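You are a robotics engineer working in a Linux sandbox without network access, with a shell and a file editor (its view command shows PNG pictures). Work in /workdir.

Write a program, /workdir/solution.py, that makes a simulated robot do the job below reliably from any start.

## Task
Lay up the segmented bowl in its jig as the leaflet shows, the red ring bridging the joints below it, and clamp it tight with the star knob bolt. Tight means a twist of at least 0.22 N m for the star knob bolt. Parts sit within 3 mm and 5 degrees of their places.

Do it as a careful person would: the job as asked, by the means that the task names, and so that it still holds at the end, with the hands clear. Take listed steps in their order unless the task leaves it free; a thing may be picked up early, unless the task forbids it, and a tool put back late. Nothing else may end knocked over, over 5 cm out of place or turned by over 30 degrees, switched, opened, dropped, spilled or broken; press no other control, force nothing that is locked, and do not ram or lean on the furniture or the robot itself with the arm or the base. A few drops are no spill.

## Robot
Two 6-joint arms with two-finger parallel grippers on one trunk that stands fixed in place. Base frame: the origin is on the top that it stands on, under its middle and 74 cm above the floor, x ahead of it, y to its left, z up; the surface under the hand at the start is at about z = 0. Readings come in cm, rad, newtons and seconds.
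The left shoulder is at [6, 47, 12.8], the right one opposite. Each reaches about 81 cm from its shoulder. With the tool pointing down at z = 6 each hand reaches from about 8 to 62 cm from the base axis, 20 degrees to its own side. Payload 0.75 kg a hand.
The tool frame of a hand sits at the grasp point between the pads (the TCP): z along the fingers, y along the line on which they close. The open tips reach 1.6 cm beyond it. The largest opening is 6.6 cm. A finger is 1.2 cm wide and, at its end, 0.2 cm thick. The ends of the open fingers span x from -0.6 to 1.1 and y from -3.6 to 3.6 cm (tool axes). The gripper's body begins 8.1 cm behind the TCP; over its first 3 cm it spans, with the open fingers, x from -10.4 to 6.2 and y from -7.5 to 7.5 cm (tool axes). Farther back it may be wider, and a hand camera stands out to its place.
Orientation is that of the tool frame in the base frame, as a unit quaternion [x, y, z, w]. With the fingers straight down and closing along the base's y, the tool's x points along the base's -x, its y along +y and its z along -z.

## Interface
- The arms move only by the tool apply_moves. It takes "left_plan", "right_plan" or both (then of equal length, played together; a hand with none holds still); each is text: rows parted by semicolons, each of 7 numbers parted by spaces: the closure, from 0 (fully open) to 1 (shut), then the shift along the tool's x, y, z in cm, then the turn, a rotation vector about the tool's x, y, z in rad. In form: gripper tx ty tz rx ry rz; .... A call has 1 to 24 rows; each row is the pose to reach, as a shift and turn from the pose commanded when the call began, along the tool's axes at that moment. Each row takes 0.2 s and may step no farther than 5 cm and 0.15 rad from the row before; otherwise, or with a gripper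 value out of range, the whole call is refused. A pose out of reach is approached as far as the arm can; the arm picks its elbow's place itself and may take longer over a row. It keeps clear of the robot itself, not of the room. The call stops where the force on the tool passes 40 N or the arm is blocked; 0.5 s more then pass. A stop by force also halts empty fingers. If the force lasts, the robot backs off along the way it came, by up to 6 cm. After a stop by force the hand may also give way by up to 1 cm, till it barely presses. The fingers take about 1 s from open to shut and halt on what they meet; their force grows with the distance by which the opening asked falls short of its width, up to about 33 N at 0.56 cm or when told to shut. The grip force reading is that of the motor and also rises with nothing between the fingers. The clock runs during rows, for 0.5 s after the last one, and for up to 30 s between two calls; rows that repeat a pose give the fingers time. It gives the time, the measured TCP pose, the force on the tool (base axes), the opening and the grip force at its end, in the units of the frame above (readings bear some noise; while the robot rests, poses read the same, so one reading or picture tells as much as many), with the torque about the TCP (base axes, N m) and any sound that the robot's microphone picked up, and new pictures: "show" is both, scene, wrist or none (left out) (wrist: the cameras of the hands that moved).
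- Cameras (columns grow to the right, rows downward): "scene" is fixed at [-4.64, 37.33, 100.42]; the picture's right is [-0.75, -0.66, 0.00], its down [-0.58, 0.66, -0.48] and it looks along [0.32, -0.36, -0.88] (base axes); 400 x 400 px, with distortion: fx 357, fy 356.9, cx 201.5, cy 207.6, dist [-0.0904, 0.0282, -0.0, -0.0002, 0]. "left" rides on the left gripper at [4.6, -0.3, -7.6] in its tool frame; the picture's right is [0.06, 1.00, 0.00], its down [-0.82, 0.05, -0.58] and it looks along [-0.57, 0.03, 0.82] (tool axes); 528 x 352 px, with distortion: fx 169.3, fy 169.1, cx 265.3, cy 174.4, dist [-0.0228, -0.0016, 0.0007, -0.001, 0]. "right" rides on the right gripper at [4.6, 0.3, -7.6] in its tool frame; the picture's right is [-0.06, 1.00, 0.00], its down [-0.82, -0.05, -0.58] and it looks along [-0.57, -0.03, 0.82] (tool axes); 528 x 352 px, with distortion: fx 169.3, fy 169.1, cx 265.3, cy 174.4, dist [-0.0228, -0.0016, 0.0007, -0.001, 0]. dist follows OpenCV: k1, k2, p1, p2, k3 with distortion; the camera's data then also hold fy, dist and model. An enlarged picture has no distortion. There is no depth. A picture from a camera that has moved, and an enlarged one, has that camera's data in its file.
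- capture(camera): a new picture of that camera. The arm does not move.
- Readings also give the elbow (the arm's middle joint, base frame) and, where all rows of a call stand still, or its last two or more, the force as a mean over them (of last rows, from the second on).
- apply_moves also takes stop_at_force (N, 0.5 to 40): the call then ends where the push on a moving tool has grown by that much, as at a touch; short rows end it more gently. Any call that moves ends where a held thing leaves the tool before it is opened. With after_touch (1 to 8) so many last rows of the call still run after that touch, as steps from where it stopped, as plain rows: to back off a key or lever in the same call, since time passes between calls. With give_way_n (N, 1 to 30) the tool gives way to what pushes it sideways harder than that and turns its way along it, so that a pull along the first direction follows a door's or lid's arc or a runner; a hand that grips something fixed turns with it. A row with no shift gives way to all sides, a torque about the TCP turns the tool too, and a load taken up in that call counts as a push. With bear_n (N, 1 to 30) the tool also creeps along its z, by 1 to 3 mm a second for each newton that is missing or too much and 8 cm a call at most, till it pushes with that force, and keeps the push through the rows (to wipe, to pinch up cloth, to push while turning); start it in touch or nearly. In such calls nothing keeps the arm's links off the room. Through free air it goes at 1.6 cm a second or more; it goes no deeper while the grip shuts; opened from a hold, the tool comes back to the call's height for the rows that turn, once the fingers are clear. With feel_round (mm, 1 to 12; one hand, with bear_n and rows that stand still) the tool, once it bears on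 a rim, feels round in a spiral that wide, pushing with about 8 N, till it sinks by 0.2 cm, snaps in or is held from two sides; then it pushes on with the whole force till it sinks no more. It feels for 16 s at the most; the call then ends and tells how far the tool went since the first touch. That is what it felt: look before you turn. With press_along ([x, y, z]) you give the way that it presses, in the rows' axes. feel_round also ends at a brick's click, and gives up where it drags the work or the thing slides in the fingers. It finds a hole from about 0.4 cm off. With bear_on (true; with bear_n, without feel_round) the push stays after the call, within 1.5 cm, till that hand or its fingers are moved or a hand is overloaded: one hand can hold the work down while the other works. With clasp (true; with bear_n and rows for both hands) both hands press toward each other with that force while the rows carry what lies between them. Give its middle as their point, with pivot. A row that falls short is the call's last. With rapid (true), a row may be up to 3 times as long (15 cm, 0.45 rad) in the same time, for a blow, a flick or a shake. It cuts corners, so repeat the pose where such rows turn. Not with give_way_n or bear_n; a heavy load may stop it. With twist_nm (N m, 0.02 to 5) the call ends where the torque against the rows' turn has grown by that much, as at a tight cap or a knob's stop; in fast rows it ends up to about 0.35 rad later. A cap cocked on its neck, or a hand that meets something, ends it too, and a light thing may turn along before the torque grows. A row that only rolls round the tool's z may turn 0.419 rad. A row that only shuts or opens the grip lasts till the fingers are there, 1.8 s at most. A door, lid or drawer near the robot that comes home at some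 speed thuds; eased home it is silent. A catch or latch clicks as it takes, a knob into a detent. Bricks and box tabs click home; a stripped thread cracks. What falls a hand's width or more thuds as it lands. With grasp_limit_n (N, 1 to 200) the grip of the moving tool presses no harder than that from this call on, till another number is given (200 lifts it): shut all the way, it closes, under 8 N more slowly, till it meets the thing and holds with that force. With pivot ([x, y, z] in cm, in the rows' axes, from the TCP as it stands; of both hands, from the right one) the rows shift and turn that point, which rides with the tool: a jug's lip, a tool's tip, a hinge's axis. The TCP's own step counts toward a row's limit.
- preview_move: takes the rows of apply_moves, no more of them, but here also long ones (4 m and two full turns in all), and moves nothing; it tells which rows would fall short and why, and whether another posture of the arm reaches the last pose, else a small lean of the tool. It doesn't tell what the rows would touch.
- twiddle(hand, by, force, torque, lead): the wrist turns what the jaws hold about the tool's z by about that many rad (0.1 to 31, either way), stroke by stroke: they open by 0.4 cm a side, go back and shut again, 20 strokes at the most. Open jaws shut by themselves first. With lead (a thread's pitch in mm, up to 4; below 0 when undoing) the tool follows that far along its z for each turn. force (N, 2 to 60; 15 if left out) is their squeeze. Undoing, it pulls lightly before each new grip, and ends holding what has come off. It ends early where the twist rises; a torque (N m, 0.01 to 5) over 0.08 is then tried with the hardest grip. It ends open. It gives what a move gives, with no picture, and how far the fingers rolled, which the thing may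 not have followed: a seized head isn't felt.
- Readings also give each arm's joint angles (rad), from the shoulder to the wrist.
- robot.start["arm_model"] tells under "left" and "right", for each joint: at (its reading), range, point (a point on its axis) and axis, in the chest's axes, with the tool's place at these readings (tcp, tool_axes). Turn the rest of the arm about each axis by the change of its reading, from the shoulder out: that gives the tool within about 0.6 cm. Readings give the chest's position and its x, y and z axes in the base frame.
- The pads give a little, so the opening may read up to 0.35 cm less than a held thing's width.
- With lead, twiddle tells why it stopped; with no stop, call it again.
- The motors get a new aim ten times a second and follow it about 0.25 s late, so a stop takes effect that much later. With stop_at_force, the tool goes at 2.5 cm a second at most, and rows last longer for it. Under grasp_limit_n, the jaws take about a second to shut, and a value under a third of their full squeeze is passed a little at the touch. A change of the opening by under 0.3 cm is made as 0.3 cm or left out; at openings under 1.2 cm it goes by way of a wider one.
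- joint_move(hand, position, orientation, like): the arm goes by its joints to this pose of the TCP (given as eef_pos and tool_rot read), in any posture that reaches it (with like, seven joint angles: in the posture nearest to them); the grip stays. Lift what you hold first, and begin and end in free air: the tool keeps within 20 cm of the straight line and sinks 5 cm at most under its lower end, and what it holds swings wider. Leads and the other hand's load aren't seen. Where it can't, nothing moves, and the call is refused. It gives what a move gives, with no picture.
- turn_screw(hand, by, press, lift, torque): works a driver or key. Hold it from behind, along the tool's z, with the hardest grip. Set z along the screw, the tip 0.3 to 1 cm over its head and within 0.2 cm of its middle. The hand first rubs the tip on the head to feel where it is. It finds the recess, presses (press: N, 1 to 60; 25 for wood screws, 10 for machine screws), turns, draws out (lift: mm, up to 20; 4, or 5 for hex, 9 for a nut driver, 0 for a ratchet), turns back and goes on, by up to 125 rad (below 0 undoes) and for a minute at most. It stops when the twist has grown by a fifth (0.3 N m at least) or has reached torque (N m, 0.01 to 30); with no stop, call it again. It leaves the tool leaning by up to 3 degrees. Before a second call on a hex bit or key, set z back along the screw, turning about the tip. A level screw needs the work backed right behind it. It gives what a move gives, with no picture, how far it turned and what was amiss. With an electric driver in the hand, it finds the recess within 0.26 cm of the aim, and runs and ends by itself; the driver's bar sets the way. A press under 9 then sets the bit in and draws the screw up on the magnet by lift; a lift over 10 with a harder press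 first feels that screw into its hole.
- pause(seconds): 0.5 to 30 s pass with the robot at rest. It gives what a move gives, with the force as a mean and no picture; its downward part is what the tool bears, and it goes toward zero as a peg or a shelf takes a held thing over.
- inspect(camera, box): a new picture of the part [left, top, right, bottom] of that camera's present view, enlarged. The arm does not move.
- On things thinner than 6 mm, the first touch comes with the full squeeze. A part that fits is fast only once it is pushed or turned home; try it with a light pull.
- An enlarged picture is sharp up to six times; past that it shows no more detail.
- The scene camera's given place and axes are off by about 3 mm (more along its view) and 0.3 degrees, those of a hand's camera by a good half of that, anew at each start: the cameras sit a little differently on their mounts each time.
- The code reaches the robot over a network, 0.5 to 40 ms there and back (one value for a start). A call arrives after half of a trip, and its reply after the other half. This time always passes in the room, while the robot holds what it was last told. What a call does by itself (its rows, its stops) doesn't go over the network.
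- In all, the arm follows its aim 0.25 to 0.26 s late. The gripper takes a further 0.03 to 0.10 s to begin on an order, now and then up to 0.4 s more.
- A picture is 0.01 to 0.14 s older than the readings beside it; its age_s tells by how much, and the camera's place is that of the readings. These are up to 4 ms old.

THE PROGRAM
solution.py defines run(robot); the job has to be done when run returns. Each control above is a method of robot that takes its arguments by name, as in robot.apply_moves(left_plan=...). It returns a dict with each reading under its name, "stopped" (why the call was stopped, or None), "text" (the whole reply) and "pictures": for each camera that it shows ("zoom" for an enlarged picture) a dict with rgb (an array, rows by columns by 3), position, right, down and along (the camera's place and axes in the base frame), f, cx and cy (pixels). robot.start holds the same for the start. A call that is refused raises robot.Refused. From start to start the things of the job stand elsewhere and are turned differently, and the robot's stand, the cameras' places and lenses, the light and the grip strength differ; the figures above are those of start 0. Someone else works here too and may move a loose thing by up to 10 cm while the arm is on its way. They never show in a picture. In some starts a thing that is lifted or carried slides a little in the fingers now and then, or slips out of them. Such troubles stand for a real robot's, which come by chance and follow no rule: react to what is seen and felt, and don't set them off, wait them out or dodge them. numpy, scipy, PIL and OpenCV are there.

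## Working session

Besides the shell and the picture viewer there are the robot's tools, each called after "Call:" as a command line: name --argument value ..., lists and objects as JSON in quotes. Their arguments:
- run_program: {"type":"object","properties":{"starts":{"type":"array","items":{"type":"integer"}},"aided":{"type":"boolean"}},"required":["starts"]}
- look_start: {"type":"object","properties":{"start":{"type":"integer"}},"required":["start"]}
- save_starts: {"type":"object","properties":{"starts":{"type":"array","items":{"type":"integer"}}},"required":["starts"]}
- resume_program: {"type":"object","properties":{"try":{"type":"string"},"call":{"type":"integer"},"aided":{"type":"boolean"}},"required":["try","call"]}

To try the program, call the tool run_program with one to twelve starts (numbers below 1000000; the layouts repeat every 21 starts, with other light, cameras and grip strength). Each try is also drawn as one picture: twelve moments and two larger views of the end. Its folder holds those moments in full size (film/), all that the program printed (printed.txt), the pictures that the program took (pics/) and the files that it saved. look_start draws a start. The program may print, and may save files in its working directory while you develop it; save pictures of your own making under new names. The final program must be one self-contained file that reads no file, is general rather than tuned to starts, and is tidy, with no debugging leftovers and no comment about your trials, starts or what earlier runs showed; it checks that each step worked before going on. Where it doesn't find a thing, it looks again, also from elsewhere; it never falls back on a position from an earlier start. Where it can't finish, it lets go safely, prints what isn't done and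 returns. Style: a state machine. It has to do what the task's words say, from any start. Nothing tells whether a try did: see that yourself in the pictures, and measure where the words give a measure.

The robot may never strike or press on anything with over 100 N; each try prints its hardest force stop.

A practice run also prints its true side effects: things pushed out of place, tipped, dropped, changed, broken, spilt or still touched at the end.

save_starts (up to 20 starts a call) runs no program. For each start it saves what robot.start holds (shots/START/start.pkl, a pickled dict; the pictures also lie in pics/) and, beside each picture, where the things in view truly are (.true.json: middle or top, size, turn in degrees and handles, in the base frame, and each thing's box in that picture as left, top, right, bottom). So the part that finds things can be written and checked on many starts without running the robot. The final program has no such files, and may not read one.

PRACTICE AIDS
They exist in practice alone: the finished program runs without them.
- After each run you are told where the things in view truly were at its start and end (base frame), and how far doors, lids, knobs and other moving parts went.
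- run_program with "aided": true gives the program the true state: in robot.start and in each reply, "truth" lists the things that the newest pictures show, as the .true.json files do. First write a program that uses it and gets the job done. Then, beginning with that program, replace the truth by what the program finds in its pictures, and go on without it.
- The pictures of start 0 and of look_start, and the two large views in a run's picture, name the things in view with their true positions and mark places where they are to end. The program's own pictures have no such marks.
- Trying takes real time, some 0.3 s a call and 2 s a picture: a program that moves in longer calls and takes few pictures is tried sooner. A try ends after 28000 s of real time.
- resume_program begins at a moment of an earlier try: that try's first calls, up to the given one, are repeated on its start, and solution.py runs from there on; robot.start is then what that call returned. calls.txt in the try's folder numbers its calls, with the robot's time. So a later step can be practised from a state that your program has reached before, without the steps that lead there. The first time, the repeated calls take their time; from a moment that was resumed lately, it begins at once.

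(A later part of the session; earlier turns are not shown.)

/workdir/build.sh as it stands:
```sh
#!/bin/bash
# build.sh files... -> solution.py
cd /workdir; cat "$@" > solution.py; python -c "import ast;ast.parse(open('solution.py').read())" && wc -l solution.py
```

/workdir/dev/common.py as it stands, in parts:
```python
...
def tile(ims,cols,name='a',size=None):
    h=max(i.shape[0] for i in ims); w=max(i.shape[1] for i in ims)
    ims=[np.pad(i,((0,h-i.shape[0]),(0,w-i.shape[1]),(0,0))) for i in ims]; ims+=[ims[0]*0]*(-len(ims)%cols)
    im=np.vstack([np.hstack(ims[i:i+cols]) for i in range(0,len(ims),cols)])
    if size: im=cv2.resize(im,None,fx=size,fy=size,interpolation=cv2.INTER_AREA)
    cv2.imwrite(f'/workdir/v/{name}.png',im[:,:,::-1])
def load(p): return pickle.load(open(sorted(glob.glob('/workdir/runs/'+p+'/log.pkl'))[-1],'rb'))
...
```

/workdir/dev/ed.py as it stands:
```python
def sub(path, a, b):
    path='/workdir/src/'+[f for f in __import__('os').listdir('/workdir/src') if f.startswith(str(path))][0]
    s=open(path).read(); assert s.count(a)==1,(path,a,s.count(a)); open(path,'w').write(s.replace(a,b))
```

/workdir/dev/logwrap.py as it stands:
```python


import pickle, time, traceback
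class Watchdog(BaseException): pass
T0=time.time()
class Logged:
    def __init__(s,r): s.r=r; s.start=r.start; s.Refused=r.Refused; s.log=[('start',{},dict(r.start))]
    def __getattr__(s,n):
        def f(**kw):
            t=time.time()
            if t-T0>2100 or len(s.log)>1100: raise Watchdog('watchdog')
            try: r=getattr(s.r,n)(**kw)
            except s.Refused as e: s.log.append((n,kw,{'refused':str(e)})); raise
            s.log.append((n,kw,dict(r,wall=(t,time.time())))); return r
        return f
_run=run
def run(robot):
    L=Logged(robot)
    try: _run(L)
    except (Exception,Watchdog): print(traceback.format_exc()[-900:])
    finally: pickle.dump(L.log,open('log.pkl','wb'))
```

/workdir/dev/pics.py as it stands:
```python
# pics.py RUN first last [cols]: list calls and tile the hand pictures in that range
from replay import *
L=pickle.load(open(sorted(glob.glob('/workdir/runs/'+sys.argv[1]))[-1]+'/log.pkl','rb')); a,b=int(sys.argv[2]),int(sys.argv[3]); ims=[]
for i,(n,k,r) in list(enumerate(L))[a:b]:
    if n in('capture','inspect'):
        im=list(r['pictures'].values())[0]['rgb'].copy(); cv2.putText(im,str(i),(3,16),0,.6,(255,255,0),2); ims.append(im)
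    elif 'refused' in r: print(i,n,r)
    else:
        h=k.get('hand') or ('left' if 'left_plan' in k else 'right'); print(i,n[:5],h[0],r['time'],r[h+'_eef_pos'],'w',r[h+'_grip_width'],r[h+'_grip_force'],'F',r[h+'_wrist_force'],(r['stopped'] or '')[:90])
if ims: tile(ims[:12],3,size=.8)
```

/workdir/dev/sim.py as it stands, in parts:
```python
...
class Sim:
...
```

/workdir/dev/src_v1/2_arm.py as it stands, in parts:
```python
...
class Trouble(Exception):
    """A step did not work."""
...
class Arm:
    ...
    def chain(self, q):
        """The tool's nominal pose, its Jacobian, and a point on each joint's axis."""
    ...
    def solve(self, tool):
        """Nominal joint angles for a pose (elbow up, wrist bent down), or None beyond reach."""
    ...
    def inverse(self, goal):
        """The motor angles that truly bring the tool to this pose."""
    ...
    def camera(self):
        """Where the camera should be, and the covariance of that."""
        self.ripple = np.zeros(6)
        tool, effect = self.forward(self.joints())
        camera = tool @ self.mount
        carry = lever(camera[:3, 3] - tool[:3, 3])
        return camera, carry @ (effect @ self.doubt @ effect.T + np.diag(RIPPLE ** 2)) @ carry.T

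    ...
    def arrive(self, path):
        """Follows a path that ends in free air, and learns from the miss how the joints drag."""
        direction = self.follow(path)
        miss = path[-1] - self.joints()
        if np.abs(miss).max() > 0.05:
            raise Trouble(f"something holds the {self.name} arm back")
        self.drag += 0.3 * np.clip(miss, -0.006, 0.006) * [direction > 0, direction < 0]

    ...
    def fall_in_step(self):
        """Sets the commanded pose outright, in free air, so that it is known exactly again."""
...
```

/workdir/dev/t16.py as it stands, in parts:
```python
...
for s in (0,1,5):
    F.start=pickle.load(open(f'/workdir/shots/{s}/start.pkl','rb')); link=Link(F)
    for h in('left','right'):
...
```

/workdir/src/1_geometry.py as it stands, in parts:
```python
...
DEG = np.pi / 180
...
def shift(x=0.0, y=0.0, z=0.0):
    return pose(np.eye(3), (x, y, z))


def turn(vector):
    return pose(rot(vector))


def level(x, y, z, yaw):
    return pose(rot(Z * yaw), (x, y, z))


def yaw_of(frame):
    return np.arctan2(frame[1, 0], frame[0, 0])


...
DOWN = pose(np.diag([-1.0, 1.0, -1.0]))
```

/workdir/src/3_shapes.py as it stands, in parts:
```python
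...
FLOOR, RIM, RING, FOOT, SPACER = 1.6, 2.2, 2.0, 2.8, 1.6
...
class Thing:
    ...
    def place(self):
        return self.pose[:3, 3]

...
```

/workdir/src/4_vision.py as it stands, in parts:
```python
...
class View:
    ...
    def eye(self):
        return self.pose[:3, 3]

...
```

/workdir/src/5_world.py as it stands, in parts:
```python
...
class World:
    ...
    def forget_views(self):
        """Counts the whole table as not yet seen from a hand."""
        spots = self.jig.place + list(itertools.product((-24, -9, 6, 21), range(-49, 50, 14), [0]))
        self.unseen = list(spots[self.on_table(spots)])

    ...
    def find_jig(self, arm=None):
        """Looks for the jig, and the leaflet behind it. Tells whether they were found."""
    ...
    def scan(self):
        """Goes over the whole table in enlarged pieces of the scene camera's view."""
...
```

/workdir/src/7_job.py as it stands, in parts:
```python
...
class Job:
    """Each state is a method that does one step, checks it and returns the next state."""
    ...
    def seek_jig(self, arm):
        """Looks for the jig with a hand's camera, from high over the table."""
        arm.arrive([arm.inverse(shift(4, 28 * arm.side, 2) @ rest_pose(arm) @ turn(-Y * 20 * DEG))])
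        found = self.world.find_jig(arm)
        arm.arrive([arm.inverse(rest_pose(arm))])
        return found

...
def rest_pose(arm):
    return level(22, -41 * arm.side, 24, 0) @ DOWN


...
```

```bash
cd /workdir/dev && python pics.py '028*' 1 30 | cut -c1-100
```

```text
1 joint l 0.7 [34.3, 8.13, 23.17] w 6.6 0.0 F [-0.6, 1.3, 1.4] 
2 apply l 4.3 [22.02, 40.91, 24.15] w 6.6 0.0 F [0.7, -1.1, 1.0] 
3 joint r 5.0 [37.38, -18.49, 21.29] w 6.6 0.0 F [-0.6, -0.6, 0.5] 
4 apply r 7.9 [22.04, -40.89, 24.04] w 6.6 0.1 F [1.6, 1.8, 0.3] 
7 apply l 11.2 [26.17, 13.0, 26.09] w 6.6 0.2 F [-1.5, 2.6, -1.7] 
10 apply l 14.7 [21.97, 41.03, 24.03] w 6.6 0.1 F [1.1, -1.1, 0.7] 
11 apply r 17.8 [26.02, -12.97, 26.05] w 6.6 0.1 F [-1.2, -3.2, -1.0] 
13 apply r 21.3 [21.96, -41.12, 24.02] w 6.6 0.0 F [1.3, 1.6, 1.4] 
```

View /workdir/v/a.png

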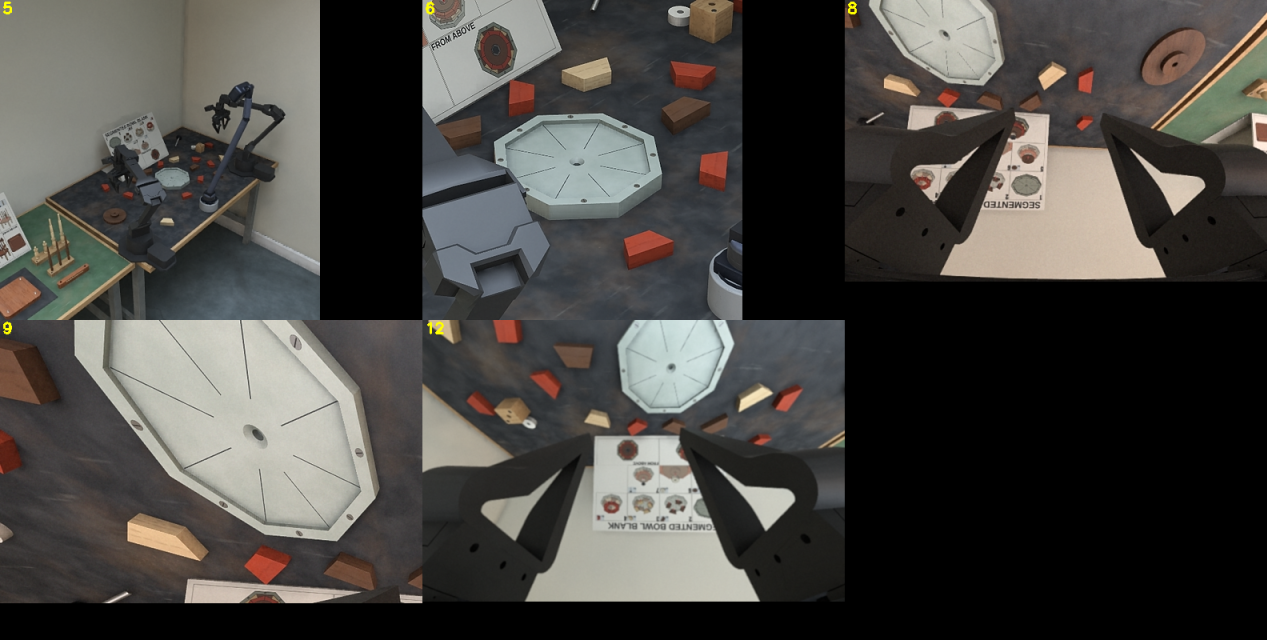

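```bash
cd /workdir/dev && cat > t42.py <<'E'
from common import *
from sim import Sim
def seg(p,q,a,b):
    P=np.linspace(p,q,60); A=np.linspace(a,b,200); return cdist(P,A).min()
cands={'rest':(22,41,24),'a':(30,52,22),'b':(40,45,14),'c':(24,56,24),'d':(34,58,16),'e':(45,47,20)}
print(list(cands))
for s in [*range(20),*range(21,41)]:
    R=Sim(s); eye=np.array(R.start['pictures']['scene']['position']); a=R.a['left']; row=[]
    for k,p in cands.items():
        q=a.solve(level(*p,0)@DOWN); T,_,P=a.chain(q); pts=[a.shoulder,P[2],P[3],T[:3,3]]
        row.append(min(seg(u,v,eye,np.array([31,y,2])) for u,v in zip(pts,pts[1:]) for y in (-3,)))
    print(s,eye.round(),np.round(row))
E
python t42.py
```

```text
['rest', 'a', 'b', 'c', 'd', 'e']
0 [ -5.  37. 100.] [26. 31. 30. 31. 31. 31.]
1 [-29. 111. 135.] [10. 12. 11. 12. 12. 13.]
2 [ -4.   7. 115.] [41. 47. 46. 46. 48. 46.]
3 [-60. 121. 106.] [ 5.  5. 13.  0. 10. 15.]
4 [-30.  85. 105.] [12. 10. 14. 10. 12. 16.]
5 [-14.  80. 117.] [14. 17. 16. 18. 17. 18.]
6 [-94. 146. 132.] [ 8.  8. 16.  4. 14. 18.]
7 [-22.  12. 152.] [40. 46. 45. 45. 46. 46.]
8 [  4. -30. 117.] [48. 57. 50. 57. 57. 55.]
9 [ -5. -42. 103.] [49. 57. 50. 57. 57. 55.]
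10 [-10. 116.  94.] [3. 1. 1. 0. 1. 1.]
11 [ 1. 81. 88.] [ 4.  9.  8. 10. 10.  8.]
12 [-40.  62.  75.] [17. 16. 23. 11. 21. 25.]
13 [-26.  51.  93.] [23. 21. 25. 19. 23. 27.]
14 [  6. -13. 116.] [46. 56. 50. 55. 56. 53.]
15 [-27.  57.  77.] [17. 14. 21. 11. 18. 23.]
16 [-31.  48.  93.] [25. 23. 27. 20. 26. 29.]
17 [-12. -37.  99.] [49. 57. 50. 57. 57. 55.]
18 [ 4. 66. 96.] [11. 18. 16. 19. 18. 16.]
19 [-12.   0. 158.] [43. 51. 48. 50. 51. 49.]
21 [  5. -36. 111.] [49. 57. 50. 57. 57. 55.]
22 [-59. 147. 159.] [ 8.  8. 10.  7.  8. 13.]
23 [-19.   4. 111.] [42. 47. 47. 45. 48. 47.]
24 [-29.  58.  77.] [18. 14. 21. 11. 19. 23.]
25 [-10.  -0.  65.] [43. 47. 48. 44. 49. 49.]
26 [-14.  -2. 113.] [44. 50. 49. 48. 50. 50.]
27 [-25. 122. 128.] [5. 8. 7. 8. 8. 8.]
28 [-12.  76.  89.] [ 8. 10. 10. 10.  9. 12.]
29 [  0. -20. 119.] [47. 56. 50. 56. 56. 55.]
30 [-11.  14. 152.] [39. 46. 44. 46. 47. 45.]
31 [-13. -47.  99.] [50. 57. 50. 57. 57. 55.]
32 [-13. -40. 104.] [49. 57. 50. 57. 57. 55.]
33 [-44.  90. 159.] [21. 22. 22. 21. 22. 24.]
34 [-28.  98. 100.] [ 6.  5.  9.  5.  6. 12.]
35 [-37.  52.  70.] [21. 19. 26. 14. 24. 27.]
36 [-12.  43.  98.] [25. 27. 27. 26. 28. 29.]
37 [-42.  71.  55.] [13. 15. 19. 11. 18. 20.]
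38 [-47. 112. 133.] [11. 10. 13. 10. 11. 16.]
39 [-10. -44.  98.] [50. 57. 50. 57. 57. 55.]
40 [-49. 175. 151.] [0. 1. 2. 1. 1. 6.]
```

```bash
cd /workdir/dev && sed -i "s/^cands=.*/cands={'rest':(22,41,24),'a':(48,47,16),'b':(52,47,14),'c':(36,47,14),'d':(20,47,16),'e':(18,28,22),'f':(22,16,20),'g':(20,47,32)}/; s/    print(s,eye.round(),np.round(row))/    if row[0]<14: print(s,eye.round(),np.round(row))/" t42.py && python t42.py; python - <<'E'
from common import *
ims=[]
for s in (3,10,11,22,27,34,37,40):
    im=pickle.load(open(f'/workdir/shots/{s}/start.pkl','rb'))['pictures']['scene']['rgb'].copy(); cv2.putText(im,str(s),(3,16),0,.6,(255,255,0),2); ims.append(im)
tile(ims,4,size=.8)
E
```

```text
['rest', 'a', 'b', 'c', 'd', 'e', 'f', 'g']
1 [-29. 111. 135.] [10. 15. 18. 11. 15.  3.  1.  9.]
3 [-60. 121. 106.] [ 5. 16. 18. 10.  4.  8.  5.  2.]
4 [-30.  85. 105.] [12. 19. 21. 12. 15.  7.  3. 10.]
5 [-14.  80. 117.] [14. 19. 21. 17. 20.  3.  1. 13.]
6 [-94. 146. 132.] [ 8. 19. 21. 14.  5. 10.  6.  4.]
10 [-10. 116.  94.] [3. 4. 7. 0. 3. 2. 3. 6.]
11 [ 1. 81. 88.] [ 4.  9. 12.  9. 12.  2.  2.  3.]
18 [ 4. 66. 96.] [11. 17. 19. 17. 20.  2.  2. 11.]
22 [-59. 147. 159.] [ 8. 15. 18.  8. 12.  4.  2.  6.]
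27 [-25. 122. 128.] [ 5. 11. 14.  7. 11.  1.  1.  3.]
28 [-12.  76.  89.] [ 8. 14. 17.  9. 13.  3.  1.  7.]
34 [-28.  98. 100.] [ 6. 14. 17.  6.  9.  4.  2.  4.]
37 [-42.  71.  55.] [13. 21. 22. 18.  7. 13. 10.  9.]
38 [-47. 112. 133.] [11. 18. 21. 11. 14.  7.  3.  9.]
40 [-49. 175. 151.] [ 0.  8. 11.  1.  5.  1.  2.  2.]
```

View /workdir/v/a.png

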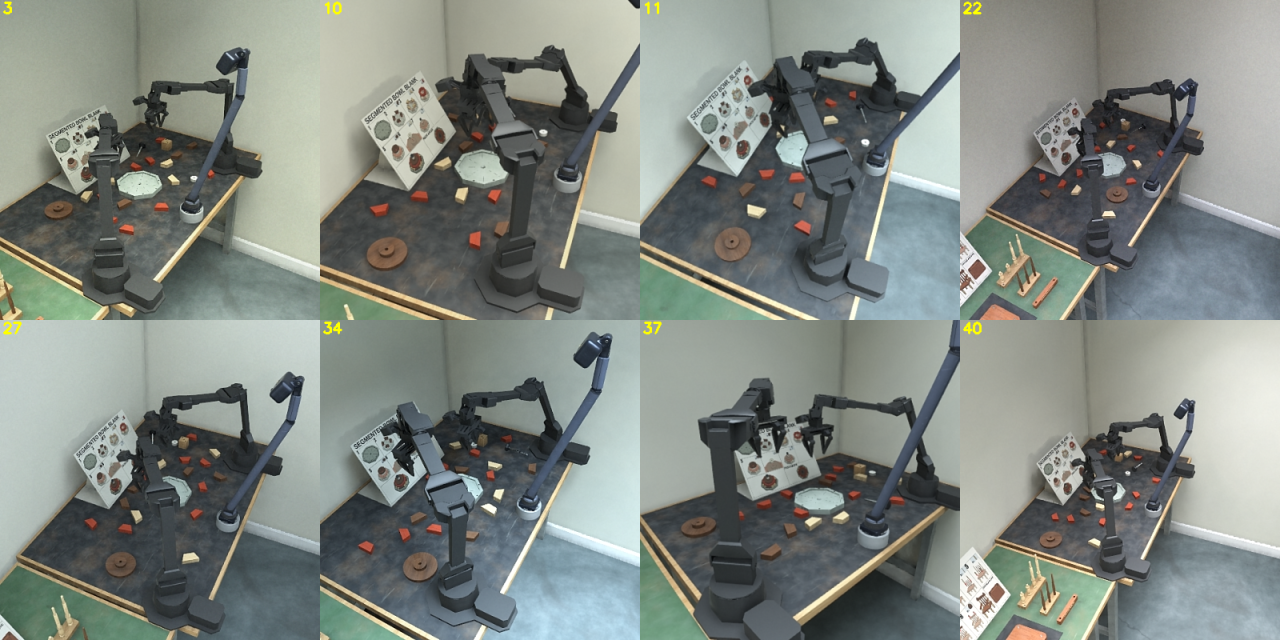

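```bash
cd /workdir/dev && python - <<'E'
from ed import sub
sub(7,'''            arm.arrive([arm.inverse(rest_pose(arm))])
        if not self.world.find_jig() and not any(map(self.seek_jig, self.arms)):
            raise Trouble("the jig is not to be seen")
        self.world.scan()
        self.world.forget_views()
''','''            arm.arrive([arm.inverse(rest_pose(arm)), out_of_view(arm, self.link.robot.start["pictures"]["scene"])])
        if not self.world.find_jig() and not any(map(self.seek_jig, self.arms)):
            raise Trouble("the jig is not to be seen")
        self.world.scan()
        self.world.forget_views()
        for arm in self.arms:
            arm.arrive([arm.inverse(rest_pose(arm))])
''')
sub(7,'''        arm.arrive([arm.inverse(shift(4, 28 * arm.side, 2) @ rest_pose(arm) @ turn(-Y * 20 * DEG))])
        found = self.world.find_jig(arm)
        arm.arrive([arm.inverse(rest_pose(arm))])
''','''        rest = arm.inverse(rest_pose(arm))
        arm.arrive([rest, arm.inverse(level(25, -10 * arm.side, 26, 0) @ DOWN @ turn(Y * 10 * DEG))])
        found = self.world.find_jig(arm)
        arm.arrive([rest])
''')
sub(7,'''def run(robot):''','''def out_of_view(arm, camera):
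    """The joint angles, folded or stretched out, in which an arm hides least of the table's middle."""
    def gap(q):
        tool, _, joints = arm.chain(q)
        links = np.linspace(joints[1:4], [*joints[2:4], tool[:3, 3]], 12).reshape(-1, 3)
        return min(cdist(links, np.linspace([30, 0, RIM], camera["position"], 100)).min(), 15)

    return max(map(arm.inverse, (rest_pose(arm), level(54, -47 * arm.side, 13, -90 * arm.side * DEG) @ DOWN)), key=gap)


def run(robot):''')
E
cat > x6.py <<'E'
def _run(robot):
    J=Job(robot)
    for a in J.arms: a.fall_in_step(); a.arrive([a.inverse(rest_pose(a)), out_of_view(a,robot.start['pictures']['scene'])])
    print(J.world.find_jig() and (J.world.jig.place.round(2),round(yaw_of(J.world.jig.pose)/DEG,1)))
    for a in J.arms: print(J.seek_jig(a) and (J.world.jig.place.round(2),round(yaw_of(J.world.jig.pose)/DEG,1)))
E
cd .. && ./build.sh src/*.py dev/logwrap.py dev/x6.py
```

```text
2010 solution.py
```

Call:
run_program --starts '[10,40,27]'

```text
start 10: the program ran to its end; ended at 27 s after 15 calls; force stops 0; side effects: none; picture: runs/029_start10/film.png
truly, at the start (base frame, cm): dark segment middle [14.9, 31.0, 1.0], turned -176.0 degrees; pale segment middle [28.2, -22.7, 1.0], turned 123.0 degrees; dark segment middle [43.4, -7.9, 1.0], turned 167.0 degrees; pale segment middle [33.1, 20.2, 1.0], turned -170.0 degrees; dark segment middle [56.9, -27.3, 1.0], turned -97.0 degrees; pale segment middle [46.2, 6.0, 1.0], turned -25.0 degrees; dark segment middle [15.7, -20.3, 1.0], turned -102.0 degrees; pale segment middle [47.2, -29.4, 1.0], turned -144.0 degrees; red segment middle [41.2, -16.5, 1.0], turned 64.0 degrees; red segment middle [46.2, 25.8, 1.0], turned 102.0 degrees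; red segment middle [22.3, 16.7, 1.0], turned 180.0 degrees; red segment middle [28.4, -11.6, 1.0], turned -100.0 degrees; red segment middle [55.6, 37.0, 1.0], turned -51.0 degrees; red segment middle [18.9, -4.0, 1.0], turned -139.0 degrees; red segment middle [37.3, -26.6, 1.0], turned 156.0 degrees; red segment middle [21.0, 38.1, 1.0], turned -161.0 degrees
truly, at the end (base frame, cm): dark segment middle [14.9, 31.0, 1.0], turned -176.0 degrees; pale segment middle [28.2, -22.7, 1.0], turned 123.0 degrees; dark segment middle [43.4, -7.9, 1.0], turned 167.0 degrees; pale segment middle [33.1, 20.2, 1.0], turned -170.0 degrees; dark segment middle [56.9, -27.3, 1.0], turned -97.0 degrees; pale segment middle [46.2, 6.0, 1.0], turned -25.0 degrees; dark segment middle [15.7, -20.3, 1.0], turned -102.0 degrees; pale segment middle [47.2, -29.4, 1.0], turned -144.0 degrees; red segment middle [41.2, -16.5, 1.0], turned 64.0 degrees; red segment middle [46.2, 25.8, 1.0], turned 102.0 degrees; red segment middle [22.3, 16.7, 1.0], turned 180.0 degrees; red segment middle [28.4, -11.6, 1.0], turned -100.0 degrees; red segment middle [55.6, 37.0, 1.0], turned -51.0 degrees; red segment middle [18.9, -4.0, 1.0], turned -139.0 degrees; red segment middle [37.3, -26.6, 1.0], turned 156.0 degrees; red segment middle [21.0, 38.1, 1.0], turned -161.0 degrees
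(array([32.14,  2.71,  0.  ]), np.float64(0.3))
(array([28.94,  2.15, -0.  ]), np.float64(-2.2))
(array([32.5 ,  2.76, -0.  ]), np.float64(0.2))

start 40: the program ran to its end; ended at 27 s after 14 calls; force stops 0; side effects: none; picture: runs/029_start40/film.png
truly, at the start (base frame, cm): dark segment middle [36.4, 16.3, 1.0], turned -107.0 degrees; pale segment middle [46.5, -19.9, 1.0], turned 89.0 degrees; dark segment middle [43.1, 3.6, 1.0], turned -93.0 degrees; pale segment middle [30.0, 8.2, 1.0], turned -93.0 degrees; dark segment middle [55.5, -35.0, 1.0], turned 83.0 degrees; pale segment middle [20.1, 36.7, 1.0], turned 78.0 degrees; dark segment middle [44.2, -4.8, 1.0], turned 62.0 degrees; pale segment middle [36.6, -54.2, 1.0], turned 171.0 degrees; red segment middle [7.6, -30.1, 1.0], turned -94.0 degrees; red segment middle [14.1, 1.5, 1.0], turned -3.0 degrees; red segment middle [50.3, 26.6, 1.0], turned -140.0 degrees; red segment middle [53.3, -49.5, 1.0], turned -28.0 degrees; red segment middle [41.4, 24.5, 1.0], turned -137.0 degrees; red segment middle [27.8, -51.5, 1.0], turned -75.0 degrees; red segment middle [14.2, -10.9, 1.0], turned 41.0 degrees; red segment middle [23.4, 20.0, 1.0], turned -172.0 degrees
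truly, at the end (base frame, cm): dark segment middle [36.4, 16.3, 1.0], turned -107.0 degrees; pale segment middle [46.5, -19.9, 1.0], turned 89.0 degrees; dark segment middle [43.1, 3.6, 1.0], turned -93.0 degrees; pale segment middle [30.0, 8.2, 1.0], turned -93.0 degrees; dark segment middle [55.5, -35.0, 1.0], turned 83.0 degrees; pale segment middle [20.1, 36.7, 1.0], turned 78.0 degrees; dark segment middle [44.2, -4.8, 1.0], turned 62.0 degrees; pale segment middle [36.6, -54.2, 1.0], turned 171.0 degrees; red segment middle [7.6, -30.1, 1.0], turned -94.0 degrees; red segment middle [14.1, 1.5, 1.0], turned -3.0 degrees; red segment middle [50.3, 26.6, 1.0], turned -140.0 degrees; red segment middle [53.3, -49.5, 1.0], turned -28.0 degrees; red segment middle [41.4, 24.5, 1.0], turned -137.0 degrees; red segment middle [27.8, -51.5, 1.0], turned -75.0 degrees; red segment middle [14.2, -10.9, 1.0], turned 41.0 degrees; red segment middle [23.4, 20.0, 1.0], turned -172.0 degrees
(array([30.89, -6.32, -0.  ]), np.float64(-0.2))
False
False

start 27: the program ran to its end; ended at 27 s after 16 calls; force stops 0; side effects: none; picture: runs/029_start27/film.png
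truly, at the start (base frame, cm): dark segment middle [47.1, -2.7, 1.0], turned -24.0 degrees; pale segment middle [21.6, -46.0, 1.0], turned 50.0 degrees; dark segment middle [46.7, 8.7, 1.0], turned -138.0 degrees; pale segment middle [7.6, 25.2, 1.0], turned 126.0 degrees; dark segment middle [29.1, -25.2, 1.0], turned 175.0 degrees; pale segment middle [37.8, 13.2, 1.0], turned 46.0 degrees; dark segment middle [13.4, -27.8, 1.0], turned -107.0 degrees; pale segment middle [44.0, -24.8, 1.0], turned -19.0 degrees; red segment middle [38.5, -55.0, 1.0], turned 94.0 degrees; red segment middle [14.6, 1.1, 1.0], turned 161.0 degrees; red segment middle [18.3, -17.3, 1.0], turned -147.0 degrees; red segment middle [33.9, -33.5, 1.0], turned -63.0 degrees; red segment middle [53.6, 25.7, 1.0], turned 68.0 degrees; red segment middle [47.1, -14.4, 1.0], turned 40.0 degrees; red segment middle [24.0, -35.3, 1.0], turned -118.0 degrees; red segment middle [38.5, 22.0, 1.0], turned 102.0 degrees
truly, at the end (base frame, cm): dark segment middle [47.1, -2.7, 1.0], turned -24.0 degrees; pale segment middle [21.6, -46.0, 1.0], turned 50.0 degrees; dark segment middle [46.7, 8.7, 1.0], turned -138.0 degrees; pale segment middle [7.6, 25.2, 1.0], turned 126.0 degrees; dark segment middle [29.1, -25.2, 1.0], turned 175.0 degrees; pale segment middle [37.8, 13.2, 1.0], turned 46.0 degrees; dark segment middle [13.4, -27.8, 1.0], turned -107.0 degrees; pale segment middle [44.0, -24.8, 1.0], turned -19.0 degrees; red segment middle [38.5, -55.0, 1.0], turned 94.0 degrees; red segment middle [14.6, 1.1, 1.0], turned 161.0 degrees; red segment middle [18.3, -17.3, 1.0], turned -147.0 degrees; red segment middle [33.9, -33.5, 1.0], turned -63.0 degrees; red segment middle [53.6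, 25.7, 1.0], turned 68.0 degrees; red segment middle [47.1, -14.4, 1.0], turned 40.0 degrees; red segment middle [24.0, -35.3, 1.0], turned -118.0 degrees; red segment middle [38.5, 22.0, 1.0], turned 102.0 degrees
(array([30.94, -7.08, -0.  ]), np.float64(-0.1))
(array([31.46, -8.77, -0.  ]), np.float64(-1.0))
(array([30.68, -5.86, -0.  ]), np.float64(-1.2))
```

```bash
cd /workdir && wc -l src/*.py dev/logwrap.py && cat build.sh
```

```text
   110 src/1_geometry.py
   285 src/2_arm.py
   184 src/3_shapes.py
   303 src/4_vision.py
   306 src/5_world.py
   332 src/6_planner.py
   464 src/7_job.py
    21 dev/logwrap.py
  2005 total
#!/bin/bash
# build.sh files... -> solution.py
cd /workdir; cat "$@" > solution.py; python -c "import ast;ast.parse(open('solution.py').read())" && wc -l solution.py
```

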